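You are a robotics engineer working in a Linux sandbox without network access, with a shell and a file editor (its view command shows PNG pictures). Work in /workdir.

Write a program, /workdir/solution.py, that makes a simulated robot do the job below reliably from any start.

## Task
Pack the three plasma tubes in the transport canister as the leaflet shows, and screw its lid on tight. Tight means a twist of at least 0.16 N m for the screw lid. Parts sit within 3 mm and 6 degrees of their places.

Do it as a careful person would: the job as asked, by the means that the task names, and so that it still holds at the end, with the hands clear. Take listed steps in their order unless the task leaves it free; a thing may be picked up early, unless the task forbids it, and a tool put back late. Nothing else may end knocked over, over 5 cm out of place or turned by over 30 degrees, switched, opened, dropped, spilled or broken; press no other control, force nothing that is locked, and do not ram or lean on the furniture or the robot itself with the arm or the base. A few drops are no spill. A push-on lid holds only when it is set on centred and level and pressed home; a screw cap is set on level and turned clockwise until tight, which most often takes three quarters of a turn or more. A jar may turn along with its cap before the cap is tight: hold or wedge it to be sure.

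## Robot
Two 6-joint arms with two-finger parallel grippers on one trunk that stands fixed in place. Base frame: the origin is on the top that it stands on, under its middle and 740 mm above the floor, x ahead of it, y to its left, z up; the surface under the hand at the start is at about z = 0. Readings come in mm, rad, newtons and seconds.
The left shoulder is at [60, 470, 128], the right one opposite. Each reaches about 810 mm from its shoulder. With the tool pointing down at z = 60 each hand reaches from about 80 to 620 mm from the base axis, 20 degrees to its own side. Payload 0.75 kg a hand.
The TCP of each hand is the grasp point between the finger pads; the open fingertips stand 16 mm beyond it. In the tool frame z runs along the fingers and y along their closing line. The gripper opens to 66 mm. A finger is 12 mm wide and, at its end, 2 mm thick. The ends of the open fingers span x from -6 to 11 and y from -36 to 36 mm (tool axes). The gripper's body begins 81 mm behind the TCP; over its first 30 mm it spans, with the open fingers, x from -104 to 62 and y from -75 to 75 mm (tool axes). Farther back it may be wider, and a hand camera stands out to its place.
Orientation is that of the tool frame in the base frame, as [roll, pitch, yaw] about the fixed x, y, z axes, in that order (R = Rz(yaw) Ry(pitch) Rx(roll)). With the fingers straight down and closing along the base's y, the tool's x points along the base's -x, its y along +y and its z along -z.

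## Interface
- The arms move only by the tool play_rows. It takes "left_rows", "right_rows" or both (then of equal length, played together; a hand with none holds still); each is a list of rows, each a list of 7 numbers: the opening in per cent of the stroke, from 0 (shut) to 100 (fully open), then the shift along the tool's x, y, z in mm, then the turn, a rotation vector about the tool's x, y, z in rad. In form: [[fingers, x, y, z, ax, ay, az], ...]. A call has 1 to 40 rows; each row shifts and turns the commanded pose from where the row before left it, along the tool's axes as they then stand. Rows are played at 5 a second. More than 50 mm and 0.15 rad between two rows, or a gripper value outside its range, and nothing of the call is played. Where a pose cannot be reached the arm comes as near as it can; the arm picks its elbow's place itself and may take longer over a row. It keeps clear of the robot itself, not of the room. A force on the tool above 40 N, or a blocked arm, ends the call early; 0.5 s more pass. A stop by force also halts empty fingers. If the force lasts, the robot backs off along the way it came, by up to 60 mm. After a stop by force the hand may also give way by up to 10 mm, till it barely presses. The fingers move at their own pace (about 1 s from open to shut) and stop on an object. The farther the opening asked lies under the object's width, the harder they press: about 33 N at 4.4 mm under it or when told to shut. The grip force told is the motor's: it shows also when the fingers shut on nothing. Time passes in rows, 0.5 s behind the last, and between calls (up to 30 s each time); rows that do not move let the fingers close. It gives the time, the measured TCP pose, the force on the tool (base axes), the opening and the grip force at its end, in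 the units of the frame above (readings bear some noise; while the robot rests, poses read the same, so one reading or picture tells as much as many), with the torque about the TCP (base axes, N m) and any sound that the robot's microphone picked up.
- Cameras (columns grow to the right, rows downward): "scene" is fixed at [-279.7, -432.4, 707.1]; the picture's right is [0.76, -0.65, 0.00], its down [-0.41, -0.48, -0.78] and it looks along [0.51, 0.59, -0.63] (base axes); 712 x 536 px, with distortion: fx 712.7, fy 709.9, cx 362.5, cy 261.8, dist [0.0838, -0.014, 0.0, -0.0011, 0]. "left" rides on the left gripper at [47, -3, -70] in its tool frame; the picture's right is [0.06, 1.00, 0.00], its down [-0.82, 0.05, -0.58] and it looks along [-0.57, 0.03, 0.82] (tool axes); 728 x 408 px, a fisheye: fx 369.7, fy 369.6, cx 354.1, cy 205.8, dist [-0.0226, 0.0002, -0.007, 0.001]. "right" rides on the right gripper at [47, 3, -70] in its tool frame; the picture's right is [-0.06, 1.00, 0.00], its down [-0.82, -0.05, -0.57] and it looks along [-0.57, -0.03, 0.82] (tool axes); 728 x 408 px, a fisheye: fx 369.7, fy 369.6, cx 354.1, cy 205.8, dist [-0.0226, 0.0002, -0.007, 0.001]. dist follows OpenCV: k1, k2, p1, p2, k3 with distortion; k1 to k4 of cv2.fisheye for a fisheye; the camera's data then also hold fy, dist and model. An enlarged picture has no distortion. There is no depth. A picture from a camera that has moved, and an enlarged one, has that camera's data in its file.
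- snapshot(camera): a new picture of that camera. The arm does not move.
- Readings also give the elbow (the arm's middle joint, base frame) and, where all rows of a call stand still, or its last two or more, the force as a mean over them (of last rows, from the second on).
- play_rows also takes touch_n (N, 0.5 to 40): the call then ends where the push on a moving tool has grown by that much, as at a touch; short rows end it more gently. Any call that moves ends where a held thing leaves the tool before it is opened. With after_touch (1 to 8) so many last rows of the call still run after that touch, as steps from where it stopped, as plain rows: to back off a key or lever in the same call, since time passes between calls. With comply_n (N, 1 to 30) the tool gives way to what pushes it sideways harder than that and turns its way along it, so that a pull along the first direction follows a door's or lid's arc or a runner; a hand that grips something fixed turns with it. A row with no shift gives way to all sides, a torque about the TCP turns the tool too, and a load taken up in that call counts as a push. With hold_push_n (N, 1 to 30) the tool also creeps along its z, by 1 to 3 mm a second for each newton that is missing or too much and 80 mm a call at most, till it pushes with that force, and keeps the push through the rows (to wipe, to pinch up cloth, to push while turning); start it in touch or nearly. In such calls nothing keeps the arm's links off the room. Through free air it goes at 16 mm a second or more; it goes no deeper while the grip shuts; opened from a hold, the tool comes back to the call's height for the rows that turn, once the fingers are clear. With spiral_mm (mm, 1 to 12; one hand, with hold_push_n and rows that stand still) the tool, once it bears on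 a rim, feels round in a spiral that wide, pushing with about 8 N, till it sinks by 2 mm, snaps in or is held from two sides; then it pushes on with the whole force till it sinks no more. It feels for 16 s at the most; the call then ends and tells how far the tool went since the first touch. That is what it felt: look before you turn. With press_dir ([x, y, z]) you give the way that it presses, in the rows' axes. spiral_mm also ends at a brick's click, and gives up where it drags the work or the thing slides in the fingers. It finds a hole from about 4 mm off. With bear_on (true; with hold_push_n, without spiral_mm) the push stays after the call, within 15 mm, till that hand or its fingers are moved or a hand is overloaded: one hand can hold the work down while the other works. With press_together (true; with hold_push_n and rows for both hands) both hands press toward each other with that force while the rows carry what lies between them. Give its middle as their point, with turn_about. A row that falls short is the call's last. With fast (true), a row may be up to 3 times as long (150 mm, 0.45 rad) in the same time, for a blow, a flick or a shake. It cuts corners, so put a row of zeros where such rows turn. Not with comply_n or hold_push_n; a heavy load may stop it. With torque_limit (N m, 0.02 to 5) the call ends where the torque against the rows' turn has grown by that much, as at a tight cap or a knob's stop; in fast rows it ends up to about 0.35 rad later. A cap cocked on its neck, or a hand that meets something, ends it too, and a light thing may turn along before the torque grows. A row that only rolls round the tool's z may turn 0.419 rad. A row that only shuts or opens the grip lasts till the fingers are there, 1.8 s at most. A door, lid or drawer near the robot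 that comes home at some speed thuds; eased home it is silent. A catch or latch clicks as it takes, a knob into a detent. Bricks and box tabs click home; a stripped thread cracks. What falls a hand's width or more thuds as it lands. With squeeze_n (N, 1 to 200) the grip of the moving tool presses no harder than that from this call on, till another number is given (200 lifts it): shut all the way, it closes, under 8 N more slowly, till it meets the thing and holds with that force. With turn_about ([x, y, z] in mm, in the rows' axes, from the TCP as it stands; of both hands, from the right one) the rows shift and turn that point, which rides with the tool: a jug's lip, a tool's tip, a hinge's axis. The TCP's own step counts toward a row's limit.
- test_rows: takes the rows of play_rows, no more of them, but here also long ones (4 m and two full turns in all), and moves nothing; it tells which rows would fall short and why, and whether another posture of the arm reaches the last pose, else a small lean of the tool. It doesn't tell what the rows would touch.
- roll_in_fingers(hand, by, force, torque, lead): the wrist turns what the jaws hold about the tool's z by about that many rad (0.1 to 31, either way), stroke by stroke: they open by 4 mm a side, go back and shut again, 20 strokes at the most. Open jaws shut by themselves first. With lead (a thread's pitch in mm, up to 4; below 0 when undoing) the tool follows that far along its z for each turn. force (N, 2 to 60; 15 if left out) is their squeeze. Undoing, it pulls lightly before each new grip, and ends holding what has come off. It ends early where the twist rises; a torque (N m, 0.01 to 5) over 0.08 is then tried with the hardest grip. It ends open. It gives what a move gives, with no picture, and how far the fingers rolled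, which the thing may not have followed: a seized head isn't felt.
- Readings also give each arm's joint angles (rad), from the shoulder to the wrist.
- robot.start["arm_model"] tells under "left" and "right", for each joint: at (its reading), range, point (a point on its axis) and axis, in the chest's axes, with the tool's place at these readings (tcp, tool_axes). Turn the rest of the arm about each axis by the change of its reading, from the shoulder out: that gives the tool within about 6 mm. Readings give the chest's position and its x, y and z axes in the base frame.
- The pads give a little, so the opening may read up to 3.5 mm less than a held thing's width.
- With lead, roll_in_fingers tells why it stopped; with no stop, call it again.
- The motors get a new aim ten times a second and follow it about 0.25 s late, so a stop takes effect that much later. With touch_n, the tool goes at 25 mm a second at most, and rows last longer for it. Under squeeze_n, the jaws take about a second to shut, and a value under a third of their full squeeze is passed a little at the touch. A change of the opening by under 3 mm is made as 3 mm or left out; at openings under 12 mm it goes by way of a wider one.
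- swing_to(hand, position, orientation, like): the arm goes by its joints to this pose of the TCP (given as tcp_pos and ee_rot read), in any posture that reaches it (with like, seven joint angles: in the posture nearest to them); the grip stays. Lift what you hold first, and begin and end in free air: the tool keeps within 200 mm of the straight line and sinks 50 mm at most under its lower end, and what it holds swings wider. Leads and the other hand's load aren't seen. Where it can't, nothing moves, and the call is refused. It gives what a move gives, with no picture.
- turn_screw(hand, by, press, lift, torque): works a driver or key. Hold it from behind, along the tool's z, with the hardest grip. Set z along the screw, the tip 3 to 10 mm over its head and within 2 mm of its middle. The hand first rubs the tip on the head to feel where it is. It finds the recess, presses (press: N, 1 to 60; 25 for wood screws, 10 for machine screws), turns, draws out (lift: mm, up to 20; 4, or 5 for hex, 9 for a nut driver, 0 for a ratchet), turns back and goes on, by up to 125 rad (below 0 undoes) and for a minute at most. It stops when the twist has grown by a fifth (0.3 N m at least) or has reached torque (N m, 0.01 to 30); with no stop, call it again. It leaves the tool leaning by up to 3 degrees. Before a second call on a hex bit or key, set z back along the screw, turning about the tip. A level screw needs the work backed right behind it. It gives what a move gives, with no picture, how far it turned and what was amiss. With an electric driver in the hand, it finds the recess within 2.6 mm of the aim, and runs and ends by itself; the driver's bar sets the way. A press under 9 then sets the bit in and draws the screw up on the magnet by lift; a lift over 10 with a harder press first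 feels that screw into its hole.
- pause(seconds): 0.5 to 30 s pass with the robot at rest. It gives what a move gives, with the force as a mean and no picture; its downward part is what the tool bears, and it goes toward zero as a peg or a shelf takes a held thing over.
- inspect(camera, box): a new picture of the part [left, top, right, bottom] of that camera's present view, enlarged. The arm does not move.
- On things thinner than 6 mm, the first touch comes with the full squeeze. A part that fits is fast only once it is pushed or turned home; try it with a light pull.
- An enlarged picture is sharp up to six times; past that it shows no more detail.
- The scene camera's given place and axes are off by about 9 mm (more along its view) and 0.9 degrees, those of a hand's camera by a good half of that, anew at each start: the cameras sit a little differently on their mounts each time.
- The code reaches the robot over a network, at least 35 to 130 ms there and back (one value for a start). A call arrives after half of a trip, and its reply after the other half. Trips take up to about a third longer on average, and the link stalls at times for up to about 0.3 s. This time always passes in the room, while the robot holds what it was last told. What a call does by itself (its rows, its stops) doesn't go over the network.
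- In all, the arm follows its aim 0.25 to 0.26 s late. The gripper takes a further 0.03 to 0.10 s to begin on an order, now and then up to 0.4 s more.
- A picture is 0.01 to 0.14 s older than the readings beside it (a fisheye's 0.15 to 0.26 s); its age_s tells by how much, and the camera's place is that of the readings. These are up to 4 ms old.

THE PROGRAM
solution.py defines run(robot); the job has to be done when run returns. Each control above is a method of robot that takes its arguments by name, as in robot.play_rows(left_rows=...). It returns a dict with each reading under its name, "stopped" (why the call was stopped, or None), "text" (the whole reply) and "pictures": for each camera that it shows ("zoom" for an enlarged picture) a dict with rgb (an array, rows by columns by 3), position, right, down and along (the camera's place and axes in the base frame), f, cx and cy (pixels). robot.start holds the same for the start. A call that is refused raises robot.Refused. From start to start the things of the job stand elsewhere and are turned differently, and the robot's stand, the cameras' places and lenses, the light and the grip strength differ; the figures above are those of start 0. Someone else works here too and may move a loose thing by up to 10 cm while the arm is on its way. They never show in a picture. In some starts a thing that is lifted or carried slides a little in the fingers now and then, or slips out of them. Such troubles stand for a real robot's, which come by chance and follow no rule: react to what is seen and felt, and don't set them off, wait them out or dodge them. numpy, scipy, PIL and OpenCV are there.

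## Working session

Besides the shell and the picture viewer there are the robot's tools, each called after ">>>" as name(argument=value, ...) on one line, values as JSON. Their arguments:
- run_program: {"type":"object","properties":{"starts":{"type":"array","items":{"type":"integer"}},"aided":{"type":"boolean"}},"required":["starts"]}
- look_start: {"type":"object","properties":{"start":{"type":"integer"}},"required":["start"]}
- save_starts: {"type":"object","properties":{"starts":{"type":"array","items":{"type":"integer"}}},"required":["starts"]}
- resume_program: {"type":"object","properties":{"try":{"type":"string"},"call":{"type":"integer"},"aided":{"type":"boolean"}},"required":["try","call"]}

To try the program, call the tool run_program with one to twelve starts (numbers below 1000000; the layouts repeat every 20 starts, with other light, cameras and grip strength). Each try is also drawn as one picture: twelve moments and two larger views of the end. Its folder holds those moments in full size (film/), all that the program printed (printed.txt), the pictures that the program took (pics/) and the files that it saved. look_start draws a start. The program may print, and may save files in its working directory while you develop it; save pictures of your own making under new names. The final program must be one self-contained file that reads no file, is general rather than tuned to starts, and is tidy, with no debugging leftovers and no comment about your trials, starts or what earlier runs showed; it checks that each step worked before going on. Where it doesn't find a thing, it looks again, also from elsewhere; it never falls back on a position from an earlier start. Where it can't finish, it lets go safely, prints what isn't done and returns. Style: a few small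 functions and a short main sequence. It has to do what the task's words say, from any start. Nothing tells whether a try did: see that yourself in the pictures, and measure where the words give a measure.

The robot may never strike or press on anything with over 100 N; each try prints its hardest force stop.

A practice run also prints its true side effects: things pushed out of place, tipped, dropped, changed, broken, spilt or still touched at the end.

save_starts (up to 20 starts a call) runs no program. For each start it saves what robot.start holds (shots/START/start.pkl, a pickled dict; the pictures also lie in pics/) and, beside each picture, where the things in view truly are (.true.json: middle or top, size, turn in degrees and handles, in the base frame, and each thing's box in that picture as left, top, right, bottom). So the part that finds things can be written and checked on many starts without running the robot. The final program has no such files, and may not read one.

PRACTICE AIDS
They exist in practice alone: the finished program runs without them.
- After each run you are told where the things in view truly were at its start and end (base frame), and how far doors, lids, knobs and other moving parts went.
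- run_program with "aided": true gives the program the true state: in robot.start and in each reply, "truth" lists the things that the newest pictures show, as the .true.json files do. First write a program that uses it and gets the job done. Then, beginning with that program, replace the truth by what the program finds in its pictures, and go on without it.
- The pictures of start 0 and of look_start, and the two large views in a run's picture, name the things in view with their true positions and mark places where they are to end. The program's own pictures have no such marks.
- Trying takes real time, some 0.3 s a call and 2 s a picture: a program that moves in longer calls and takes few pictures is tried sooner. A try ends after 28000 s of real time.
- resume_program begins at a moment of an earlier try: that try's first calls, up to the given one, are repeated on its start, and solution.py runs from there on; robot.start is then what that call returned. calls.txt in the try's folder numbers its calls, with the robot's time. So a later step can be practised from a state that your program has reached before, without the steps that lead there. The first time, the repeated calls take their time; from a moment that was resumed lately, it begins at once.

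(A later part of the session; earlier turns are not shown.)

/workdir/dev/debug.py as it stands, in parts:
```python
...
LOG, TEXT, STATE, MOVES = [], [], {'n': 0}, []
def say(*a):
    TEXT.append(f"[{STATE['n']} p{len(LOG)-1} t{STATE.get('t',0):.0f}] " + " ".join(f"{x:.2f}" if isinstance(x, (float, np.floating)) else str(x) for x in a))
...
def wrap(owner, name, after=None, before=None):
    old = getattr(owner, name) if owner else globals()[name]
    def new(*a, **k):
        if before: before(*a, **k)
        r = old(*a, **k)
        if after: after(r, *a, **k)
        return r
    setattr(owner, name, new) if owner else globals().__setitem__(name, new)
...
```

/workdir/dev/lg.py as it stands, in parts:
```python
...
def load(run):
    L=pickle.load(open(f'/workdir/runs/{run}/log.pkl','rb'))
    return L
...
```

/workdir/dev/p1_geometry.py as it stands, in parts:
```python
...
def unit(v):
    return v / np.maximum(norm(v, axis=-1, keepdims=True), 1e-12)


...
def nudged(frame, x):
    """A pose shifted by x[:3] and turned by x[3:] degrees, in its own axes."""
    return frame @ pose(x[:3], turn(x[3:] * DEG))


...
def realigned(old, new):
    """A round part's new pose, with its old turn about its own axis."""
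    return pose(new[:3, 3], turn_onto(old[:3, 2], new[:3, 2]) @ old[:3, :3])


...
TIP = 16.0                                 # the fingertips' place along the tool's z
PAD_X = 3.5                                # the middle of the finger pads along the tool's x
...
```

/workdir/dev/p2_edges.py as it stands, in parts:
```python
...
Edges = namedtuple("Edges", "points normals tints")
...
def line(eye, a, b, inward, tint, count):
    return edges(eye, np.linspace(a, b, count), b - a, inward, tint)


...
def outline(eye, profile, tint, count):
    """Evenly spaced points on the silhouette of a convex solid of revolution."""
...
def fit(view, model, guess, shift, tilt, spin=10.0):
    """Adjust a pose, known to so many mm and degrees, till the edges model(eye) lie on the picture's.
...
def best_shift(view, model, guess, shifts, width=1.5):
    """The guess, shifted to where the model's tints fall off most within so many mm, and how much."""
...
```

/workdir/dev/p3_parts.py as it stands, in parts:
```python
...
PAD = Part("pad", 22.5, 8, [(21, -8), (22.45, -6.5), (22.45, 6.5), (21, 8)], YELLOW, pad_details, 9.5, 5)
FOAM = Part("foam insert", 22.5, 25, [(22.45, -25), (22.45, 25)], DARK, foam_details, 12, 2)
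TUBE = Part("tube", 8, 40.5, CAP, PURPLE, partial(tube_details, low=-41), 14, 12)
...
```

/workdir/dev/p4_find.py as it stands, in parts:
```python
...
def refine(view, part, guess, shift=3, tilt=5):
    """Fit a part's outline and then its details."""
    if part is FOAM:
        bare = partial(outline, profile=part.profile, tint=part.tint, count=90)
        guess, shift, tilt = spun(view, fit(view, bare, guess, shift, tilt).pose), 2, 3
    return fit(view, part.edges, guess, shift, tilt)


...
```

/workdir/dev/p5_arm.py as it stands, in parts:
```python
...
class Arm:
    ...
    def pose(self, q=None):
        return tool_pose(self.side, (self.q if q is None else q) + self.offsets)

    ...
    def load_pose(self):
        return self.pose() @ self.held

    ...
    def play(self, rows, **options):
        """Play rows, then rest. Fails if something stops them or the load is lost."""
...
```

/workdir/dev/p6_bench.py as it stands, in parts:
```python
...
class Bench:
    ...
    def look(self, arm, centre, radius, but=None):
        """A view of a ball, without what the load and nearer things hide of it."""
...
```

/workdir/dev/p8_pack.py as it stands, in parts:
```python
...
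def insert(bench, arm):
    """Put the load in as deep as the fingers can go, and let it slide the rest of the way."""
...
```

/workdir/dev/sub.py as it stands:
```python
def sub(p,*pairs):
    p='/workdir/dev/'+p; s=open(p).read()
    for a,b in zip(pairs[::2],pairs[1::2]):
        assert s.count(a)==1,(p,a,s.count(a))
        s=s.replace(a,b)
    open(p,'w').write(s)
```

```bash
cd /workdir/dev && cat p6_bench.py p7_handle.py
```

```text
# ---------------------------------------------------------------- the bench: what lies where, and room to move

Solid = namedtuple("Solid", "pose radius half")
Plan = namedtuple("Plan", "cost frames bend")
YAWS = np.arange(24) * np.pi / 12
SAFE_HEIGHT = 112.0                        # over everything on the table but the lid on the canister
BOARD_HEIGHT = 14.0
REACH = 525.0                              # from a shoulder, for a tool that points down over the canister


def post(low, high, radius):
    low, high = np.array(low, float), np.array(high, float)
    return Solid(pose((low + high) / 2, turn_onto(Z, high - low)), radius, norm(high - low) / 2)


STAND = [post([0, 0, 0], [0, 0, 80], 46), post([-15, 0, 80], [-130, 0, 440], 24)]
STAND += [post([60, y, 0], [60, y, top], radius) for y in (470, -470) for radius, top in ((105, 22), (66, 175))]


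def gap_to(solid, points):
    local = apply(inv(solid.pose), points)
    return np.maximum(norm(local[..., :2], axis=-1) - solid.radius, np.abs(local[..., 2]) - solid.half)


def corners(solid):
    return apply(solid.pose, surface([(solid.radius, z) for z in np.linspace(-solid.half, solid.half, 9)], 24))


def gap_to_leaflet(points):
    """How far points are before the slope on which the leaflet can stand at the nearest."""
    return np.min(0.8 * (235 - points[:, 0]) + 0.6 * points[:, 2])


def in_reach(places, margin=0.0):
    """Whether both hands can work over the canister at these places, clear of the stand and the leaflet."""
    far = np.max([norm((places - shoulder(side))[..., :2], axis=-1) for side in (1, -1)], 0)
    return (far < REACH - margin) & (places[..., 0] > 100 + margin) & (places[..., 0] < 220 - margin)


class Thing:
    """A part of the job: the ways in which it may lie about, and its pose while that is known."""

    def __init__(self, side, *lies):
        self.side, self.lies, self.lie, self.pose = side, lies, lies[0], None

    @property
    def part(self):
        return self.lie.part

    @property
    def place(self):
        return self.pose[:3, 3]

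    def note(self, frame):
        """Note a pose that was seen; what can only stand upright is taken to do so."""
        patch = self.part.patch * Z
        self.pose = pose(apply(frame, patch) - patch) if len(self.lie.axes) == 1 else frame


class Bench:
    """The arms and the things on the table."""

    def __init__(self, robot):
        self.left, self.right = Arm(robot, "left"), Arm(robot, "right")
        self.canister, self.lid = Thing(1, LOOSE_CANISTER), Thing(1, LOOSE_LID)
        self.pad, self.foam = Thing(-1, LOOSE_PAD), Thing(-1, LOOSE_FOAM)
        self.tubes = [Thing(-1, TUBE_IN_RACK, FALLEN_TUBE) for _ in range(3)]
        self.things = [self.canister, *self.tubes, self.pad, self.foam, self.lid]
        self.rack, self.covered = [], np.zeros(TABLE.shape[:2], bool)
        self.packed, self.holes = [], pose()

    def arms(self, side):
        """Both arms, the one on that side first."""
        return [self.left, self.right][::-1 if side > 0 else 1]

    def filled(self):
        """How many of the foam's holes hold a tube."""
        return sum(tube in self.packed for tube in self.tubes)

    def contents(self):
        """What stands out of the canister."""
        if self.foam not in self.packed or self.canister.pose is None:
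            return []
        rim = self.canister.place + CANISTER.half * Z
        return [post(rim, rim + 8 * Z, 22.5)] + [post(rim, rim + 39 * Z, 20)] * (self.filled() > 0)

    def solids(self, but=None, rack=True):
        """What is in the way, apart from a thing that is being dealt with."""
        mates = [self.canister, self.lid] if but is self.lid and but.lie is LID_ON_CANISTER else [but]
        things = [Solid(thing.pose, thing.part.radius, thing.part.half) for thing in self.things
                  if thing.pose is not None and thing not in mates]
        return things + self.contents() * (self.canister not in mates) + self.rack * rack + STAND

    # ---- room

    def floor(self, points):
        """The height of the table or a board under points."""
        i, j = np.moveaxis(np.clip((points - TABLE[0, 0])[..., :2] / 2, 0, np.array(TABLE.shape[:2]) - 1), -1, 0)
        return BOARD_HEIGHT * self.covered[i.astype(int), j.astype(int)]

    def rate(self, arm, frames, bend, opening, but):
        """The cost of working in these poses: it grows near joint limits and near other things."""
        joints = np.array([arm.joints(frame, bend) for frame in frames])
        ease = min(map(slack, joints))
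        if ease < 0 or np.abs(joints - joints[0]).max() > 1.5:
            return np.inf
        points = np.vstack([apply(frame, hand_points(opening)) for frame in frames])
        room = min(np.inf, *(gap_to(solid, points).min() for solid in self.solids(but)
                             if gap_to(solid, frames[0][:3, 3]) < 220))
        if min(room, points[:, 2].min()) < -1:
            return np.inf
        return (4 * np.exp(-room / 5) + min(np.exp(-(points[:, 2] - self.floor(points)).min() / 3), 4)
                + min(np.exp(-gap_to_leaflet(points) / 15), 4) + np.exp(-ease / 0.15)
                + 0.1 * np.abs(joints[0] - arm.q)[3:].sum() + (bend < 0))

    def choose(self, arm, options, opening, but=None):
        """The cheapest of some options, each a list of poses that belong together."""
        return min((Plan(self.rate(arm, frames, bend, opening, but), frames, bend)
                    for frames in options for bend in (1, -1)), key=lambda plan: plan.cost)

    def free_place(self, thing, near, allowed):
        """The nearest of the allowed places where a thing can stand on the bare table."""
        room = 2 * cv2.distanceTransform((~self.covered).astype(np.uint8), cv2.DIST_L2, 5)
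        for solid in self.solids(thing):
            room = np.minimum(room, gap_to(solid, TABLE + 20 * Z) - 25)
        cost = norm((TABLE - near)[..., :2], axis=-1) + 10 * np.maximum(thing.part.size + 4 - room, 0)
        return TABLE[allowed][np.argmin(cost[allowed])]

    # ---- travelling

    def travel(self, arm, goal, bend=1):
        """Go to a pose by way of a height at which the hand and its load pass over everything."""
        points = np.vstack([hand_points(arm.gap)[::5]] + ([arm.load.part.hull(arm.held)] if arm.load else []))
        safe = max([SAFE_HEIGHT] + [solid.pose[2, 3] + solid.half + 10 for solid in self.solids()[:-len(STAND)]])
        routes = []
        for height in range(130, 330, 10):
            ends = [shifted(frame, Z * max(height - frame[2, 3], 0)) for frame in (arm.pose(), goal)]
            path = np.linspace(arm.joints(ends[0]), arm.joints(ends[1], bend), 15)
            swept = np.vstack([apply(arm.pose(q), points) for q in path])
            room = min(swept[:, 2].min() - safe, gap_to_leaflet(swept), gap_to(STAND[1], swept).min() - 10)
            routes.append((min(room, 0) - height / 50, ends[0], path[-1]))
        _, above, joints = max(routes, key=lambda route: route[0])
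        if norm(above - arm.pose()) > 1:
            arm.move(above)
        arm.sweep(joints)
        if norm((goal - arm.pose())[:3, 3]) > 5:
            arm.move(goal)

    def park(self, arm):
        goal = pose([190, -380 * arm.side, 240], downward(0))
        if norm(goal - arm.pose()) > 30:
            self.travel(arm, goal)

    def go(self, arm, goal, bend=1):
        """Travel, with the other arm out of the way."""
        self.park(self.arms(-arm.side)[0])
        self.travel(arm, goal, bend)

    def go_best(self, arm, options, opening, purpose, but=None):
        """Go to the first pose of the best option, and give all its poses."""
        plan = self.choose(arm, options, opening, but)
        if plan.cost == np.inf:
            raise Failed(f"the {arm.name} hand has no room to {purpose}")
        self.go(arm, plan.frames[0], plan.bend)
        return plan.frames

    # ---- looking

    def look(self, arm, centre, radius, but=None):
        """A view of a ball, without what the load and nearer things hide of it."""
        view = arm.look(centre, radius)
        for solid in self.solids(but):
            if norm((solid.pose[:3, 3] - view.eye)[:2]) < norm((centre - view.eye)[:2]) and gap_to(solid, centre) > 15:
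                view.hide(corners(solid))
        if arm.load:
            view.hide(arm.load.part.hull(arm.load_pose()))
        return view

    def track(self, arm, thing, reach=20):
        """Look at a thing that is about where it was, and note its pose. Fails if it is not there."""
        view = self.look(arm, thing.place, thing.part.size + reach, thing)
        guess, _ = best_shift(view, thing.part.edges, thing.pose, grid(reach, 1.5, (-4, 0, 4)))
        if thing is self.canister:
            for solid in self.contents():
                view.hide(corners(solid) + guess[:3, 3] - thing.place)
        found = right_way_up(view, thing.part, refine(view, thing.part, guess))
        if found.share < 0.55 or found.visible < 0.35:
            thing.pose = None
            raise Failed(f"the {thing.part.name} is not where it was")
        thing.note(found.pose)
        return found.pose

    def examine(self, arm, thing, lie, spot, yaws, reach=24):
        """Take a closer look at a spot, and note the thing's pose if it lies there."""
        options = [[viewpoint(spot, yaw, pitch)] for yaw in yaws for pitch in (0, -0.3)]
        plan = self.choose(arm, options, STROKE)
        if plan.cost < np.inf:
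            self.go(arm, plan.frames[0], plan.bend)
            found = scan(self.look(arm, spot, lie.part.size + reach, thing), lie, spot, reach)
            height = apply(found.pose, lie.part.patch * Z)[2]
            if found.share > 0.62 and found.visible > 0.5 and abs(height - lie.height) < 0.7 * reach:
                thing.lie = lie
                thing.note(found.pose)

    def overview(self, arm, vantage):
        x, y, yaw, pitch = vantage
        self.go(arm, pose([x, -y * arm.side, 250], downward(yaw * arm.side, pitch)))
        return arm.look(np.array([150, -0.8 * y * arm.side, 0]), 330)

    def hide_known(self, view):
        for solid in self.solids(rack=False):
            view.hide(corners(solid), 2)

    def find(self, things, arms=None, reach=24):
        """Search the table with an empty hand, from one vantage point after the other."""
        for number, vantage in enumerate(VANTAGES):
            for arm in [arm for arm in arms or self.arms(things[0].side) if not arm.load]:
                if all(thing.pose is not None for thing in things):
                    return
                arm.open()
                view = self.overview(arm, vantage)
                for thing, lie in [(thing, lie) for thing in things for lie in thing.lies]:
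                    self.hide_known(view)
                    for spot in spots(view, lie)[:2 + number] if thing.pose is None else []:
                        yaws = arm.heading(spot) + arm.side * (-0.6, 0.6, -1.8, 1.8)[number] + np.array([-0.6, 0, 0.6])
                        if thing.pose is None:
                            self.examine(arm, thing, lie, spot, yaws, reach)
        missing = [thing.part.name for thing in things if thing.pose is None]
        if missing:
            raise Failed("not found: " + ", ".join(missing))


VANTAGES = [(80, 230, 0, -0.2), (110, 90, 0, -0.1), (190, 300, np.pi / 2, -0.3), (200, 150, 0, 0.15)]


def viewpoint(place, yaw, pitch, height=150):
    """A pose of the tool from which its camera sees a place well."""
    axes = downward(yaw, pitch)
    start = place + 30 * axes[:, 0]
    return pose(start + axes[:, 2] * (max(height, place[2] + 75) - start[2]) / axes[2, 2], axes)


# ---------------------------------------------------------------- getting ready

def retry(step, *arguments, times=5):
    """Do a step; where it fails, say so and do it again from the state it left."""
    for _ in range(times - 1):
        try:
            return step(*arguments)
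        except Failed as problem:
            print(f"{problem}; trying again")
    return step(*arguments)


def find_mount(bench, arm, vantages):
    x, y, yaw, pitch = next(vantages)
    bench.travel(arm, pose([x, -y * arm.side, 250], downward(yaw * arm.side, pitch)))
    arm.find_mount()


def calibrate(bench, arm):
    """Look at the canister from several sides and make the arm's model agree with what is seen."""
    canister, sightings = bench.canister, []
    canister.pose = None
    bench.find([canister], [arm], reach=56)
    for yaw, pitch in (0, -0.3), (-0.9, -0.3), (-1.5, 0), (0.9, -0.3), (0, -0.6), (0.5, 0), (-0.5, -0.55):
        frame = viewpoint(canister.place + 10 * Z, arm.heading(canister.place) + arm.side * yaw, pitch, 140)
        if bench.rate(arm, [frame], 1, STROKE, None) < np.inf:
            bench.go(arm, frame)
            sightings.append((arm.q.copy(), inv(arm.pose()) @ bench.track(arm, canister, 16 if sightings else 36)))
            canister.pose, twist = arm.calibrate(sightings)
    if len(sightings) < 3:
        raise Failed(f"the {arm.name} hand gets too few views of the canister")
    arm.mount = twist @ arm.mount


def survey(bench):
    """Calibrate both arms, and find the parts, the rack and the boards."""
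    for arm in bench.left, bench.right:
        retry(find_mount, bench, arm, iter(VANTAGES), times=len(VANTAGES))
    for arm in bench.arms(1):
        retry(calibrate, bench, arm, times=4)
        bench.find([thing for thing in bench.things if thing.side == arm.side])
        view = bench.overview(arm, VANTAGES[0])
        bench.hide_known(view)
        bench.covered |= boards(view) & (TABLE[..., 1] * arm.side < 40)
    bench.rack = [post(tube.place * [1, 1, 0], tube.place * [1, 1, 0] + 38 * Z, 25)
                  for tube in bench.tubes if tube.part is RACKED_TUBE]


# ---------------------------------------------------------------- picking up and putting down

def standoff(part, held):
    """The shift back along the fingers that brings their tips clear of a part."""
    return pose(-Z * (TIP + 8 - part.hull(held)[:, 2].min()))


def approach(part, frame, held):
    """The poses for gripping a part: to look from, to start from, to grip in and to lift to."""
    grip = frame @ inv(held)
    start = grip @ standoff(part, held)
    return [start @ pose([12, 0, -25]), start, grip, shifted(grip, 60 * Z)]


def grasp(bench, arm, thing, held, plan):
    arm.open(thing.part.opening)
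    bench.go(arm, plan.frames[0], plan.bend)
    close_on(bench, arm, thing, held, plan)


def close_on(bench, arm, thing, held, plan):
    """Look at a thing once more, and shut the fingers on it."""
    part, before = thing.part, thing.pose
    bench.track(arm, thing)
    if angle(before[:3, 2], thing.pose[:3, 2]) > 12 * DEG or norm(before[:3, 3] - thing.place) > 15:
        raise Failed(f"the {part.name} lies differently")
    _, start, grip, _ = approach(part, realigned(plan.frames[2] @ held, thing.pose), held)
    arm.settle(start)
    arm.move(grip, 8, free=False)
    arm.grip(part.squeeze)
    if not 1.2 * part.radius < arm.gap < 2 * part.radius + 4:
        let_go(arm, part, held)
        raise Failed(f"the fingers missed the {part.name}")


def let_go(arm, part, held):
    arm.open(part.opening)
    arm.move(arm.pose() @ standoff(part, held) @ pose(-5 * Z), 12, free=False)


def pry(arm):
    """Rock the lid just above its board, in case it sticks on the board's ring."""
    foot = arm.load_pose() @ pose(-LID.half * Z)
    hand = inv(foot) @ arm.pose()
    for tilt in (0, 0), (13, 0), (-13, 0), (0, 13), (0, -13), (0, 0):
        arm.move(shifted(nudged(foot, np.r_[0, 0, 0, tilt, 0]) @ hand, 8 * Z), free=False)


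def take(bench, arm, thing, held, plan):
    """Grip a thing and lift it a little."""
    grasp(bench, arm, thing, held, plan)
    frame, arm.load, arm.held, thing.pose = thing.pose, thing, held, None
    if thing.part is LID and LID.foot(frame) > 5 and frame[2, 2] > 0.95:
        pry(arm)
    if thing.part is RACKED_TUBE:
        thing.lie, thing.lies = FALLEN_TUBE, (FALLEN_TUBE,)
        arm.move(arm.pose() @ pose(-20 * Z), 6, free=False)
    arm.move(shifted(arm.pose(), 18 * Z), 8, free=False)


def check_load(arm):
    """See how the load sits in the fingers: it may have slid."""
    part, guess = arm.load.part, arm.load_pose()
    view = arm.look(guess[:3, 3], part.size + 10)
    shifts = np.array([x * arm.pose()[:3, 0] - drop * Z for x in range(-6, 7) for drop in range(-3, 16)])
    found = refine(view, part, best_shift(view, part.edges, guess, shifts, 1)[0], 2, 6)
    if found.share > 0.5:
        arm.held = realigned(arm.held, inv(arm.pose()) @ found.pose)
    return found.share > 0.5


def ways_to_stand(part, place, arm, held):
    """The options for putting a load on the table: upright, or on its side as a step toward that."""
    tilt = 0 if held[2, 2] < 0.3 else np.pi / 2 * np.sign(held[0, 2])
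    axes = turn(-Y * tilt)
    frames = [pose(place, turn(Z * yaw) @ axes) for yaw in YAWS]
    frames = [shifted(frame, -part.foot(frame) * Z) @ inv(held) for frame in frames]
    return [[shifted(frame, 30 * Z), frame, frame @ standoff(part, held)] for frame in frames]


def stand(arm):
    """Lower the load onto the table and let go of it."""
    thing = arm.load
    check_load(arm)
    arm.move(shifted(arm.pose(), -thing.part.foot(arm.load_pose()) * Z), 5, free=False)
    thing.note(arm.load_pose())
    let_go(arm, thing.part, arm.held)


def put_down(bench, arm, place):
    thing = arm.load
    options = ways_to_stand(thing.part, place, arm, arm.held)
    bench.go_best(arm, options, thing.part.opening, f"put the {thing.part.name} down")
    stand(arm)


def plan_grasp(bench, arms, thing, pitches, next_options):
    """The arm, hold and plan for the best grasp after which one of next_options(arm, held) is possible."""
    best = None, None, Plan(np.inf, None, 1)
    for arm in arms:
        for pitch in pitches:
            held = holding(thing.part, pitch * DEG)
            options = [approach(thing.part, thing.pose @ spin(yaw), held) for yaw in YAWS]
            plan = bench.choose(arm, options, thing.part.opening, thing)
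            if plan.cost < best[2].cost:
                cost = plan.cost + bench.choose(arm, next_options(arm, held), thing.part.opening, thing).cost
                best = min(best, (arm, held, plan._replace(cost=cost + abs(pitch) / 40)), key=lambda way: way[2].cost)
        if best[0]:
            break
    return best


def spare_place(bench, thing, near):
    """A free place near another where the nearer arm can turn a thing over."""
    out = norm((TABLE - shoulder(-np.sign(near[1])))[..., :2], axis=-1)
    return bench.free_place(thing, near, (out > 230) & (out < 420) & (TABLE[..., 0] > 70) & (TABLE[..., 0] < 230))


def turn_up(bench, thing):
    """Pick a thing up and set it down again, nearer to upright."""
    place = spare_place(bench, thing, thing.place)
    for pitches in (0, 30, -30, 45, -45, 60, -60), (120, -120, 135, -135, 150, -150):
        arm, held, plan = plan_grasp(bench, bench.arms(-thing.place[1]), thing, pitches,
                                     partial(ways_to_stand, thing.part, place))
        if arm:
            take(bench, arm, thing, held, plan)
            return put_down(bench, arm, place)
    raise Failed(f"no hand gets at the {thing.part.name}")


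def fetch(bench, thing):
    """Get a thing into a hand so that it can go into or onto the canister; gives the arm."""
    for _ in range(4):
        for arm in bench.arms(1):
            if arm.load is thing:
                return arm
        bench.find([thing])
        pitches = (30, -30, 45, -45, 60, -60) if thing.part is TUBE else (0,)
        arm, held, plan = plan_grasp(bench, bench.arms(-thing.place[1]), thing, pitches,
                                     partial(ways_in, bench, thing))
        if arm:
            take(bench, arm, thing, held, plan)
            return arm
        turn_up(bench, thing)
    raise Failed(f"the {thing.part.name} does not stay upright")


def ready_canister(bench):
    """Make sure that the canister's place is known, and move it to where both hands can work over it."""
    canister = bench.canister
    for arm in bench.arms(1):
        if arm.load is canister:
            stand(arm)
    bench.find([canister])
    if not in_reach(canister.place):
        goal = pose(bench.free_place(canister, canister.place, in_reach(TABLE, 12)) + CANISTER.half * Z)
        held = holding(CANISTER)
        options = [approach(CANISTER, canister.pose @ spin(yaw), held) + [goal @ spin(yaw) @ inv(held)] for yaw in YAWS]
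        plans = [(bench.choose(arm, options, STROKE, canister), arm) for arm in bench.arms(1) if not arm.load]
        plan, arm = min(plans, key=lambda pair: pair[0].cost)
        if plan.cost == np.inf:
            return
        take(bench, arm, canister, held, plan)
        arm.move(shifted(plan.frames[-1], 18 * Z), 10)
        stand(arm)
```

```bash
cd /workdir/dev && cat p8_pack.py main.py debug.py build.sh; cat ../tmp/sq.py
```

```text
# ---------------------------------------------------------------- packing

HOMES = {PAD.name: PAD_HOME, FOAM.name: FOAM_HOME, TUBE.name: TUBE_HOME}
WOUND_BACK = 2.6                           # the wrist's roll at the start of a stroke on the lid


def inside(bench, thing, height):
    """The point at a height over the canister's foot, on the line along which a thing goes in."""
    point = bench.canister.place + (height - CANISTER.half) * Z
    if thing in bench.tubes:
        point += apply(bench.holes, HOLES[bench.filled() - (thing in bench.packed)]) * [1, 1, 0]
    return point


def entry_height(bench, thing):
    return FOAM_HOME + FOAM.half if thing in bench.tubes else 2 * CANISTER.half


def ways_in(bench, thing, arm, held):
    """The options for bringing a thing in: the poses to look at the canister from, and at the entry."""
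    part, height, yaws = thing.part, entry_height(bench, thing), YAWS
    middle = inside(bench, thing, height + part.half)
    if thing in bench.tubes:                # the fingers pass the other tubes if they close along the ring of holes
        yaws = np.arctan2(*(bench.canister.place - middle)[1::-1]) + np.array([0, np.pi])
    if thing is bench.lid:
        yaws = [arm.heading(middle) + WOUND_BACK]
    frames = [pose(middle, turn(Z * yaw)) @ inv(held) for yaw in yaws]
    return [[frame @ pose([10, side * (2 * part.radius + 45), (SAFE_HEIGHT + 2 - height) / frame[2, 2]]), frame]
            for frame in frames for side in (1, -1)]


def see_holes(bench, arm):
    """Find how the foam in the canister is turned; gives the view."""
    foam = shifted(bench.holes, inside(bench, bench.foam, FOAM_HOME))
    view = bench.look(arm, inside(bench, bench.foam, 85), 45, bench.canister)
    bench.holes = pose(axes=spun(view, foam, bench.filled())[:3, :3])
    return view


def bring_over(bench, arm):
    """Bring the load to just over its entry, by what the camera sees of it and of the canister.

    Gives the tool's pose as a function of the height of the load's foot.
    """
    thing, holes = arm.load, bench.holes
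    options = ways_in(bench, thing, arm, arm.held)
    _, frame = bench.go_best(arm, options, arm.gap, f"bring the {thing.part.name} in", bench.canister)
    axes = (frame @ arm.held)[:3, :3]
    if not check_load(arm):
        raise Failed(f"the {thing.part.name} is not seen in the fingers")
    bench.track(arm, bench.canister)
    if thing in bench.tubes:
        see_holes(bench, arm)
        if angle(holes[:3, 0], bench.holes[:3, 0]) > 15 * DEG:
            raise Failed("the foam insert has turned")

    def at(foot):
        return pose(inside(bench, thing, foot + thing.part.half), axes) @ inv(arm.held)
    entry = entry_height(bench, thing)
    arm.move(at(SAFE_HEIGHT - 3))
    arm.move(at(entry + 14))
    arm.settle(at(entry + 4))
    return at


def lower(arm, goal):
    """Lower the load; if it catches on the way, lift it again."""
    start = arm.pose()
    arm.move(goal, 4, free=False)
    if (arm.pose() - goal)[2, 3] > 3:
        arm.move(shifted(start, 10 * Z), 8, free=False)
        raise Failed(f"the {arm.load.part.name} caught on the way in")


def insert(bench, arm):
    """Put the load in as deep as the fingers can go, and let it slide the rest of the way."""
    thing, at = arm.load, bring_over(bench, arm)
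    lowest = TUBE_HOME + TUBE.half - 1 if thing in bench.tubes else 2 * CANISTER.half + 1.5
    tips = apply(at(0), hand_points(arm.gap))[:, 2].min() - inside(bench, thing, 0)[2]
    lower(arm, at(max(lowest - tips, HOMES[thing.part.name] - thing.part.half)))
    let_go(arm, thing.part, arm.held)
    bench.packed.append(thing)


def pad_excess(bench, arm):
    """How far over its place the pad's yellow ends on the canister's far wall; None if there is none."""
    view = bench.look(arm, bench.canister.place, 55, bench.canister)
    away = np.arctan2(*(bench.canister.place - view.eye)[1::-1]) + np.linspace(-0.5, 0.5, 9)
    heights = np.arange(10, 80.0)
    wall = np.array([inside(bench, bench.pad, height) + 23 * around(away) for height in heights])
    yellow = np.median(np.nan_to_num(view.tint_at(wall, YELLOW)), 1)
    fall = yellow[:-6] - yellow[6:]
    return heights[np.argmax(fall)] + 3 - PAD_HOME - PAD.half if fall.max() > 0.15 else None


def top_excess(bench, arm, thing):
    """How far over its place the foam or the last tube stands; None if it is not there."""
    view, part = see_holes(bench, arm), thing.part
    guess = pose(inside(bench, thing, HOMES[part.name]))

    def top(eye):
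        model = outline(eye, part.profile, part.tint, 90)
        return only(model, model.points[:, 2] > 22)
    best, score = best_shift(view, top, guess, np.outer(np.arange(-5, 45, 0.5), Z), 1.2)
    return (fit(view, top, best, 0.5, 0.5).pose - guess)[2, 3] if score > 0.3 else None


def excess(bench, thing):
    """Look into the canister: how far over its place does a thing stand?"""
    bench.find([bench.canister])
    arm = bench.arms(thing.side)[0]
    arm.open()
    place = inside(bench, thing, 45 if thing is bench.pad else 75)
    yaws = arm.heading(place) + np.arange(-2, 2.1, 0.5)
    options = [[viewpoint(place, yaw, 0.1 if thing is bench.pad else -0.45)] for yaw in yaws]
    bench.go_best(arm, options, STROKE, "look into the canister")
    bench.track(arm, bench.canister)
    return pad_excess(bench, arm) if thing is bench.pad else top_excess(bench, arm, thing)


def push_home(bench, thing, high):
    """Push a thing that stands too high down with the shut fingers, gently and while it gives way."""
    arm = bench.arms(thing.side)[0]
    top = inside(bench, thing, HOMES[thing.part.name] + thing.part.half + high + TIP)
    frames = [pose(top, downward(yaw)) @ pose(-PAD_X * X) for yaw in YAWS]
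    arm.grip(5)
    bench.go_best(arm, [[shifted(frame, 12 * Z), frame] for frame in frames], 0, "push", bench.canister)
    start = arm.pose()
    for depth in np.arange(12, high + 20, 8):
        goal = shifted(start, -min(depth, high + 12) * Z)
        arm.move(goal, 4, free=False)
        if (arm.pose() - goal)[2, 3] > 5:
            break
    arm.move(start, free=False)


def pack(bench, thing):
    """Put a thing in the canister, and see that it sits in its place."""
    if thing not in bench.packed:
        ready_canister(bench)
        insert(bench, fetch(bench, thing))
    high = excess(bench, thing)
    if high is None or high > 40:
        bench.packed.remove(thing)
        thing.lies += {PAD.name: (PAD_ON_RIM,), FOAM.name: (FOAM_ON_RIM,)}.get(thing.part.name, ())
        raise Failed(f"the {thing.part.name} is not in the canister")
    if high > 2.5 and thing is not bench.pad:     # the foam will push the pad down
        push_home(bench, thing, high)
        raise Failed(f"the {thing.part.name} stood {high:.0f} mm too high")


# ---------------------------------------------------------------- the lid

def stroke(bench, arm, held, middle, sweep):
    """Turn the lid clockwise while pressing it down, and let go of it."""
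    axes = realigned(arm.pose() @ held, pose())[:3, :3]
    try:
        arm.press([pose(middle - THREAD * a * Z, turn(-Z * a) @ axes) @ inv(held)
                   for a in np.linspace(0, sweep, int(sweep / 0.12))], 12)
    finally:
        bench.lid.note(arm.pose() @ held)
        arm.relax()
        let_go(arm, LID, held)


def set_lid_on(bench):
    """Set the lid on the canister, and start it on its thread."""
    lid = bench.lid
    if lid.lie is not LID_ON_CANISTER:
        ready_canister(bench)
        arm = fetch(bench, lid)
        lower(arm, bring_over(bench, arm)(LID_SET_ON - LID.half + 1))
        lid.lie, lid.lies = LID_ON_CANISTER, (LID_ON_CANISTER,)
        stroke(bench, arm, arm.held, inside(bench, lid, LID_SET_ON), 5.4)


def screw_on(bench, sweep):
    """Take a new grip on the lid with the wrist wound back, and turn it further."""
    lid, held = bench.lid, holding(LID)
    bench.find([lid])
    for arm in bench.arms(1):
        frames = approach(LID, lid.pose @ spin(arm.heading(lid.place) + min(WOUND_BACK, sweep / 2)), held)
        plan = bench.choose(arm, [frames[:3]], STROKE, lid)
        if plan.cost < np.inf:
            grasp(bench, arm, lid, held, plan)
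            return stroke(bench, arm, held, lid.place, sweep)
    raise Failed("no hand gets at the lid on the canister")


def side_hold(lid, yaw):
    """The poses for holding the canister from the side, under the lid's rim: to look from, start from and grip in."""
    axes = downward(yaw, -57 * DEG)
    grip = pose(lid.place + (18 - LID_HOME) * Z, axes) @ pose([-PAD_X, 0, -10])
    return [shifted(grip @ pose(-55 * Z), 30 * Z), grip @ pose(-40 * Z), grip]


def plan_tightening(bench, held):
    """The best way for one hand to hold the canister while the other twists the lid from above."""
    lid, ways = bench.lid, []
    for holder, twister in bench.arms(1), bench.arms(-1):
        for yaw in holder.heading(lid.place) + np.linspace(-0.9, 0.9, 13):
            hold = bench.choose(holder, [side_hold(lid, yaw)], STROKE, lid)
            twist = bench.choose(twister, [approach(LID, lid.pose @ spin(yaw - np.pi), held)[:3]], STROKE, lid)
            ways.append((hold.cost + twist.cost + 2 * abs(yaw - holder.heading(lid.place)), holder, hold, twister, twist, yaw))
    cost, *way = min(ways, key=lambda way: way[0])
    if cost == np.inf:
        raise Failed("there is no room to hold the canister")
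    return way


def twist_tight(arm):
    """Turn the gripped lid in short strokes till the wrist's torque shows that it is tight; gives that torque."""
    steps = arm.aim[5] + arm.side * np.linspace(-0.125, 0.125, 9)
    arm.open()
    arm.roll_to(steps[0] - 0.05 * arm.side)
    arm.roll_to(steps[0])
    idle, peaks = arm.torque, []
    while len(peaks) < 60:
        arm.grip(LID.squeeze)
        peaks.append(0)
        for joint in steps[1:]:
            arm.roll_to(joint)
            peaks[-1] = max(peaks[-1], arm.torque - idle)
            if peaks[-1] > TIGHT:
                break
        arm.roll_to(arm.q[5])
        arm.open()
        if peaks[-1] > TIGHT or sum(peak > 0.7 * TIGHT for peak in peaks) > 3:     # or the fingers slip
            return peaks[-1]
        arm.roll_to(steps[0])
    raise Failed("the lid does not get tight")


TIGHT = 0.36                               # N m: twice what is asked, to be safe from the wrist's friction


def tighten(bench):
    """Hold the canister with one hand and twist the lid tight with the other."""
    lid, held = bench.lid, holding(LID._replace(depth=14))
    bench.find([lid])
    holder, hold, twister, twist, yaw = plan_tightening(bench, held)
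    aside = shifted(twist.frames[0], 90 * around(yaw))
    holder.open()
    twister.open()
    bench.go(holder, hold.frames[0], hold.bend)
    bench.track(holder, lid)
    _, start, grip = side_hold(lid, yaw)
    holder.settle(start)
    try:
        holder.move(grip, 8, free=False)
        holder.grip(LID.squeeze)
        if holder.gap < 1.7 * CANISTER.radius:
            raise Failed("the fingers missed the canister")
        holder.press([holder.pose()], 3)
        bench.travel(twister, aside, twist.bend)
        try:
            twister.move(twist.frames[0])
            close_on(bench, twister, lid, held, twist)
            return twist_tight(twister)
        finally:
            let_go(twister, LID, held)
            twister.move(aside)
            bench.park(twister)
    finally:
        holder.relax()
        holder.open()
        holder.move(start, 12, free=False)
        holder.move(hold.frames[0])


def check_lid(bench):
    """See that the lid sits level and all the way down."""
    lid, arm = bench.lid, bench.right
    bench.find([lid])
    options = [[viewpoint(lid.place, arm.heading(lid.place) + yaw, -0.4)] for yaw in np.arange(-1, 1.1, 0.5)]
    bench.go_best(arm, options, STROKE, "look at the lid")
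    seen = bench.track(arm, lid)
    if seen[2, 3] > LID_HOME + 4 or angle(seen[:3, 2], Z) > 5 * DEG:
        raise Failed("the lid is not screwed down level")


def clear_hands(bench):
    """Put down whatever is still held, and take both hands away."""
    for arm in bench.arms(-1):
        if arm.load:
            put_down(bench, arm, spare_place(bench, arm.load, arm.load_pose()[:3, 3]))
        arm.open()
        bench.park(arm)


# ---------------------------------------------------------------- the job

def run(robot):
    bench = Bench(robot)
    steps = [("find the parts", survey),
             ("put the pad in", pack, bench.pad),
             ("put the foam insert in", pack, bench.foam),
             *((f"put tube {number} in", pack, tube) for number, tube in enumerate(bench.tubes, 1)),
             ("set the lid on", set_lid_on),
             ("screw the lid further", screw_on, 5.4),
             ("screw the lid down", screw_on, 2.4),
             ("tighten the lid", tighten),
             ("check the lid", check_lid)]
    try:
        while steps:
            _, step, *arguments = steps[0]
            retry(step, bench, *arguments)
            steps.pop(0)
        print("The canister is packed and its lid is tight.")
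    except Failed as problem:
        print(f"Stopped: {problem}. Not done: " + "; ".join(step[0] for step in steps) + ".")
    try:
        retry(clear_hands, bench)
    except Failed as problem:
        print(f"The hands are not clear: {problem}.")


# ---- development logging
import pickle, time
np.set_printoptions(precision=2, suppress=True, linewidth=200)
LOG, TEXT, STATE, MOVES = [], [], {'n': 0}, []
def say(*a):
    TEXT.append(f"[{STATE['n']} p{len(LOG)-1} t{STATE.get('t',0):.0f}] " + " ".join(f"{x:.2f}" if isinstance(x, (float, np.floating)) else str(x) for x in a))
_print = print
def print(*a):
    say('PRINT', *a); _print(*a)
class Spy:
    def __init__(s, robot):
        s._r, s.start, s.Refused = robot, robot.start, robot.Refused
        STATE['truth'] = robot.start.get('truth')
    def __getattr__(s, name):
        def call(**kw):
            STATE['n'] += 1
            r = getattr(s._r, name)(**kw)
            if r.get('truth') and r.get('pictures'): STATE['truth'] = r['truth']
            if 'time_s' in r: STATE['read'] = {k: v for k, v in r.items() if k not in ('pictures', 'truth')}; STATE['t'] = r['time_s']
            if r.get('stopped'): say('STOPPED', name, r['stopped'][:200])
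            snd = [l[:160] for l in r['text'].split('\n') if l.strip() and not l.startswith(('left', 'right', 'time_s', 'chest', 'stop')) and name not in ('inspect', 'snapshot')]
            if snd and name != 'swing_to': say('TEXT', snd)
            if name in ('inspect', 'snapshot'):
                p = dict(list(r['pictures'].values())[0]); p['jpg'] = cv2.imencode('.jpg', p.pop('rgb')[:, :, ::-1], [1, 95, cv2.IMWRITE_JPEG_SAMPLING_FACTOR, cv2.IMWRITE_JPEG_SAMPLING_FACTOR_444])[1].tobytes()
                LOG.append(dict(n=STATE['n'], cam=kw['camera'], pic=p, truth=r.get('truth'), read=STATE.get('read'), fits=[], step=STATE.get('step')))
            return r
        return call
def fp(T): return 'None' if T is None else f"{np.round(T[:3,3],1)} ax{np.round(T[:3,2],2)}"
def tru(name, near=None):
    T = [t for t in STATE['truth'] or [] if name.split()[0] in t['name'] and 'board' not in t['name'] and 'leaflet' not in t['name']]
    if near is not None: T.sort(key=lambda t: np.linalg.norm(np.array(t['centre'][:2]) - near[:2]))
    return f"T{T[0]['centre']} t{T[0]['tilt']} y{T[0]['yaw']}" if T else ''
def wrap(owner, name, after=None, before=None):
    old = getattr(owner, name) if owner else globals()[name]
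    def new(*a, **k):
        if before: before(*a, **k)
        r = old(*a, **k)
        if after: after(r, *a, **k)
        return r
    setattr(owner, name, new) if owner else globals().__setitem__(name, new)
def _looked(v, self, *a):
    v.entry = LOG[-1]; v.entry['view'] = dict(eye=v.eye, axes=v.axes)
    LOG[-1].update(tool=self.pose(), mount=self.mount.copy(), gap=self.gap, q=self.q.copy(), offsets=self.offsets.copy(), args=a)
wrap(Arm, 'look', _looked)
def _fitted(r, view, model, *a, **k):
    e = getattr(view, 'entry', LOG[-1])
    e['fits'].append((view.project(apply(r.pose, model(apply(inv(r.pose), view.eye)).points)).astype(np.float32), r.share))
    e['hidden'] = np.packbits(view.hidden[::4, ::4]); STATE['fit'] = r
wrap(None, 'fit', _fitted)
def _rwu(r, view, part, found):
    getattr(view, 'entry', LOG[-1])['fits'].append((view.project(apply(r.pose, part.edges(apply(inv(r.pose), view.eye)).points)).astype(np.float32), r.share))
    say('  see', part.name, fp(r.pose), r.share, r.visible, 'FLIP' * (r is not found), tru(part.name, r.pose[:3, 3]))
wrap(None, 'right_way_up', _rwu)
wrap(Arm, 'find_mount', lambda r, a: say('mount', a.name, STATE['fit'].share))
wrap(None, 'calibrate', lambda r, b, a: say('calib', a.name, a.offsets / DEG, b.canister.place))
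wrap(None, 'check_load', lambda r, a: say('  load', fp(a.held), STATE['fit'].share, STATE['fit'].visible, 'gap', a.gap))
wrap(None, 'close_on', lambda r, b, a, t, h, p: say('  gripped', a.name, t.part.name, 'gap', a.gap, 'cost', p.cost, 'bend', p.bend, 'off', (inv(t.pose) @ a.pose() @ h)[:3, 3], 'q', a.q))
wrap(None, 'lower', lambda r, a, g: say('  lowered', (a.pose() - g)[:3, 3], STATE['read'][a.name + '_ft_force']), lambda a, g: say('  hover', (a.pose() - g)[:3, 3]))
wrap(None, 'excess', lambda r, b, t: say('  excess', t.part.name, r, tru(t.part.name, inside(b, t, 50))))
wrap(None, 'see_holes', lambda r, b, a: say('  holes', np.degrees(np.arctan2(b.holes[1, 0], b.holes[0, 0]))))
wrap(None, 'stand', lambda r, a: say('  stood'))
wrap(None, 'pry', lambda r, a: say('  pried'))
wrap(None, 'plan_tightening', lambda r, *a: say('  tightening', r[0].name, r[1].cost, r[1].bend, r[3].cost, r[4] - r[0].heading(a[0].lid.place)))
wrap(None, 'twist_tight', lambda r, a: say('  twist', r, STATE.pop('tz')))
wrap(Arm, 'roll_to', lambda r, a, j: STATE.setdefault('tz', []).append(a.torque))
def _step(step, *a, **k):
    STATE['step'] = step.__name__; say('STEP', *(x.part.name for x in a if isinstance(x, Thing)), *[n for n, f in globals().items() if f is step][:1])
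wrap(None, 'retry', None, _step)
def _played(r, self, rows, **k):
    n = self.name; R = STATE['read']
    MOVES.append(dict(n=STATE['n'], arm=n, aim=self.aim.copy(), q=self.q.copy(), at=self.pose()[:3, 3], F=R[n+'_ft_force'], T=R[n+'_wrist_torque'], gap=self.gap))
wrap(Arm, 'play', _played)
_run = run
def run(robot):
    t0 = time.time()
    try:
        _run(Spy(robot))
    except Exception:
        import traceback; say(traceback.format_exc()); _print('CRASH', traceback.format_exc()[-400:])
    say('END real', time.time() - t0)
    pickle.dump(LOG, open('log.pkl', 'wb')); pickle.dump(MOVES, open('moves.pkl', 'wb')); open('say.txt', 'w').write("\n".join(TEXT) + "\n")
#!/bin/bash
# build.sh main.py [final]
cd /workdir
if [ "$2" = final ]; then cat dev/p[0-9]_*.py $1 > solution.py; else cat dev/p[0-9]_*.py $1 dev/debug.py > solution.py; fi
python3 -m py_compile solution.py && wc -l solution.py
exec(open('/workdir/dev/core.py').read())
for run,i in (('024_start36',39),('025_start36',36)):
  L=lg.load(run); e=L[i]; v=view_of(e); g=e['tool']@holding(FOAM)
  def model(eye,S,sp):
    R=turn(Z*sp); m=FOAM.edges(R.T@inv(S)@eye)
    return Edges(m.points@R.T@S, unit(m.normals@R.T@inv(S)), m.tints)
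  sp=spun(v,g); a=turn_of((inv(g)@sp)[:3,:3])[2]; out=[]
  for sx in (1,1.03,1.06,1.09):
    for sz in (1,1.03,1.06,1.09):
      for sy in (0.82,0.85,0.88,0.91):
        m=partial(model,S=np.diag([sx,sy,sz]),sp=a); f=fit(v,m,g,3,5); out.append((f.share,sx,sy,sz,(inv(e['tool'])@f.pose)[:3,2:].T.ravel(),f,m))
  out.sort(key=lambda o:-o[0])
  for o in out[:4]: print('%.2f'%o[0],o[1:5])
  f,m=out[0][5:]
  im=show(v,[apply(f.pose,m(apply(inv(f.pose),v.eye)).points)],False).astype(float)
  cv2.imwrite('/workdir/tmp/s.png',(255*(im/255)**0.45).astype(np.uint8))
```

```bash
cd /workdir && cat dev/core.py dev/show.sh dev/sub.py; ls; ls runs 2>/dev/null | tail -3; dev/show.sh 024_start36 "STEP foam" 170 | head -40
```

```text
# dev: load the library parts into one namespace
import glob,pickle,sys
sys.path.insert(0,'/workdir/dev')
for f in sorted(glob.glob('/workdir/dev/p[0-9]_*.py')):
    exec(compile(open(f).read(),f,'exec'),globals())
import lg
np.set_printoptions(precision=2, suppress=True, linewidth=200)
def view_of(e,side=None):
    v=View(lg.pic(e),e['tool']@e['mount'])
    for s in (1,-1): v.hide(apply(e['tool'],finger_hull(e['gap'],s)))
    return v
def tr(e,name): return [t for t in e['truth'] if t['name']==name]
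def show(v,models,gain=True):
    im=v.rgb[:,:,::-1].copy()
    if gain: im*=np.clip(170/np.percentile(im,90),1,3)
    im=np.clip(im,0,255).astype(np.uint8)
    for m,c in zip(models,[(0,255,0),(0,0,255),(255,0,0),(255,255,0),(0,255,255)]*9):
        for u,w in v.project(m.points if hasattr(m,'points') else m):
            if abs(u)<5000 and abs(w)<5000: cv2.circle(im,(int(u*8),int(w*8)),10,c,-1,cv2.LINE_AA,3)
    return im
#!/bin/bash
# show.sh RUN [from-pattern]: the log without the calibration views
awk -v p="${2:-calib left}" '$0~p{f=1} f' /workdir/runs/$1/say.txt | cut -c1-${3:-170}
def sub(p,*pairs):
    p='/workdir/dev/'+p; s=open(p).read()
    for a,b in zip(pairs[::2],pairs[1::2]):
        assert s.count(a)==1,(p,a,s.count(a))
        s=s.replace(a,b)
    open(p,'w').write(s)
__pycache__
dev
pics
runs
shots
solution.py
start0
tmp
023_start39
024_start36
025_start36
[98 p37 t154] STEP foam insert pack
[102 p38 t162]   see foam insert [262.6 227.1  23.6] ax[0.01 0.   1.  ] 0.94 1.00  T[269.0, 235.0, 25.0] t0 y-66.0
[108 p38 t169]   gripped left foam insert gap 42.00 cost 1.73 bend 1 off [-0.25  0.24 -1.83] q [ 0.88  0.04  2.14 -0.07  0.96 -2.14]
[112 p39 t176]   load [ 3.5  0.  29. ] ax[ 0.  0. -1.] 0.40 0.81 gap 38.10
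[112 p39 t176] PRINT the foam insert is not seen in the fingers; trying again
[114 p40 t177]   load [ 3.5  0.  29. ] ax[ 0.  0. -1.] 0.35 0.82 gap 38.10
[114 p40 t177] PRINT the foam insert is not seen in the fingers; trying again
[117 p41 t179]   load [ 3.5  0.  29. ] ax[ 0.  0. -1.] 0.39 0.81 gap 38.10
[117 p41 t179] PRINT the foam insert is not seen in the fingers; trying again
[119 p42 t180]   load [ 3.5  0.  29. ] ax[ 0.  0. -1.] 0.41 0.82 gap 38.10
[119 p42 t180] PRINT the foam insert is not seen in the fingers; trying again
[122 p43 t182]   load [ 3.5  0.  29. ] ax[ 0.  0. -1.] 0.39 0.83 gap 38.10
[122 p43 t182] PRINT Stopped: the foam insert is not seen in the fingers. Not done: put the foam insert in; put tube 1 in; put tube 2 in; put tube 3 in; set the lid on; s
[122 p43 t182] STEP clear_hands
[125 p44 t186]   load [ 3.5  0.  29. ] ax[ 0.  0. -1.] 0.38 0.82 gap 38.10
[128 p44 t190]   stood
[131 p44 t201] END real 207.87
```

```bash
cd /workdir && cat > tmp/e1.py <<'E'
import sys; sys.path.insert(0,'/workdir/dev')
from sub import sub
sub('p3_parts.py','foam_details, 12, 2)','foam_details, 12, 10)')
sub('p7_handle.py','''def check_load(arm):
    """See how the load sits in the fingers: it may have slid."""
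    part, guess = arm.load.part, arm.load_pose()
    view = arm.look(guess[:3, 3], part.size + 10)
    shifts = np.array([x * arm.pose()[:3, 0] - drop * Z for x in range(-6, 7) for drop in range(-3, 16)])
    found = refine(view, part, best_shift(view, part.edges, guess, shifts, 1)[0], 2, 6)
''','''def squashed_foam(eye, arm):
    """The outline of the foam, which the fingers press flat along their closing line."""
    closing = arm.held[1, :3]
    scale = np.eye(3) + (arm.gap / (2 * FOAM.radius) - 1) * np.outer(closing, closing)
    model = outline(inv(scale) @ eye, FOAM.profile, FOAM.tint, 120)
    return Edges(model.points @ scale, unit(model.normals @ inv(scale)), model.tints)


def check_load(arm):
    """See how the load sits in the fingers: it may have slid or swung."""
    part, tool = arm.load.part, arm.pose()
    model = partial(squashed_foam, arm=arm) if part is FOAM else part.edges
    view = arm.look(arm.load_pose()[:3, 3], part.size + 10)
    shifts = np.array([x * tool[:3, 0] - drop * Z for x in range(-6, 7) for drop in range(-3, 16)])
    pads = pose([PAD_X, 0, TIP - 6])
    for swing in 0, 12, -12, 24, -24, 36, -36:
        guess = tool @ nudged(pads, np.r_[0, 0, 0, 0, swing, 0]) @ inv(pads) @ arm.held
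        found = fit(view, model, best_shift(view, model, guess, shifts, 1)[0], 2, 6, 1)
        if found.share > 0.6:
            arm.held = realigned(arm.held, inv(tool) @ found.pose)
            return True
    return False
''','''    if found.share > 0.5:
        arm.held = realigned(arm.held, inv(arm.pose()) @ found.pose)
    return found.share > 0.5
''','')
E
python3 tmp/e1.py && cat >> dev/debug.py <<'E'
def _foamlook(r, b, a, t, h, p):
    if t.part is FOAM:
        a.play([np.zeros(6)] * 8); a.look(t.place, 45); LOG[-1]['thing'] = t.pose.copy(); say('  foamlook', a.gap)
wrap(None, 'close_on', _foamlook)
E
dev/build.sh dev/main.py
```

```text
1584 solution.py
```

>>> run_program(starts=[36], aided=true)

```text
start 36: the program ran to its end; ended at 273 s after 183 calls; force stops 0; side effects: none; picture: runs/026_start36/film.png
truly, at the start (base frame, mm): transport canister middle [140.0, 2.0, 31.0], turned -104.0 degrees; absorbent pad middle [85.0, 229.0, 18.0], turned -82.0 degrees; foam insert middle [269.0, 235.0, 25.0], turned -66.0 degrees; plasma tube middle [95.0, 160.0, 51.0], turned -82.0 degrees; plasma tube middle [135.0, 165.0, 51.0], turned -82.0 degrees; plasma tube middle [174.0, 171.0, 51.0], turned -82.0 degrees; screw lid middle [89.0, -220.0, 41.0], turned -30.0 degrees; canister leaflet middle [383.0, -36.0, 133.0], turned -96.0 degrees; tube board middle [124.0, 204.0, 19.0], turned -82.0 degrees; lid board middle [114.0, -198.0, 7.0], turned -76.0 degrees
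truly, at the end (base frame, mm): transport canister middle [139.0, -1.0, 31.0], turned -103.0 degrees; absorbent pad middle [139.0, 0.0, 12.0], turned -66.0 degrees; foam insert middle [139.0, 0.0, 45.0], turned -92.0 degrees; plasma tube middle [146.0, 10.0, 61.0], turned -43.0 degrees; plasma tube middle [127.0, 1.0, 61.0], turned -104.0 degrees; plasma tube middle [174.0, 171.0, 51.0], turned -82.0 degrees; screw lid middle [89.0, -220.0, 41.0], turned -30.0 degrees; tube board middle [124.0, 205.0, 19.0], turned -82.0 degrees; lid board middle [114.0, -198.0, 7.0], turned -76.0 degrees; canister leaflet middle [383.0, -36.0, 133.0], turned -96.0 degrees
the tube is not in the canister; trying again
CRASH  line 830, in <genexpr>
    return min((Plan(self.rate(arm, frames, bend, opening, but), frames, bend)
                     ~~~~~~~~~^^^^^^^^^^^^^^^^^^^^^^^^^^^^^^^^^
  File "solution.py", line 820, in rate
    room = min(np.inf, *(gap_to(solid, points).min() for solid in self.solids(but)
                         if gap_to(solid, frames[0][:3, 3]) < 220))
TypeError: 'float' object is not iterable
```

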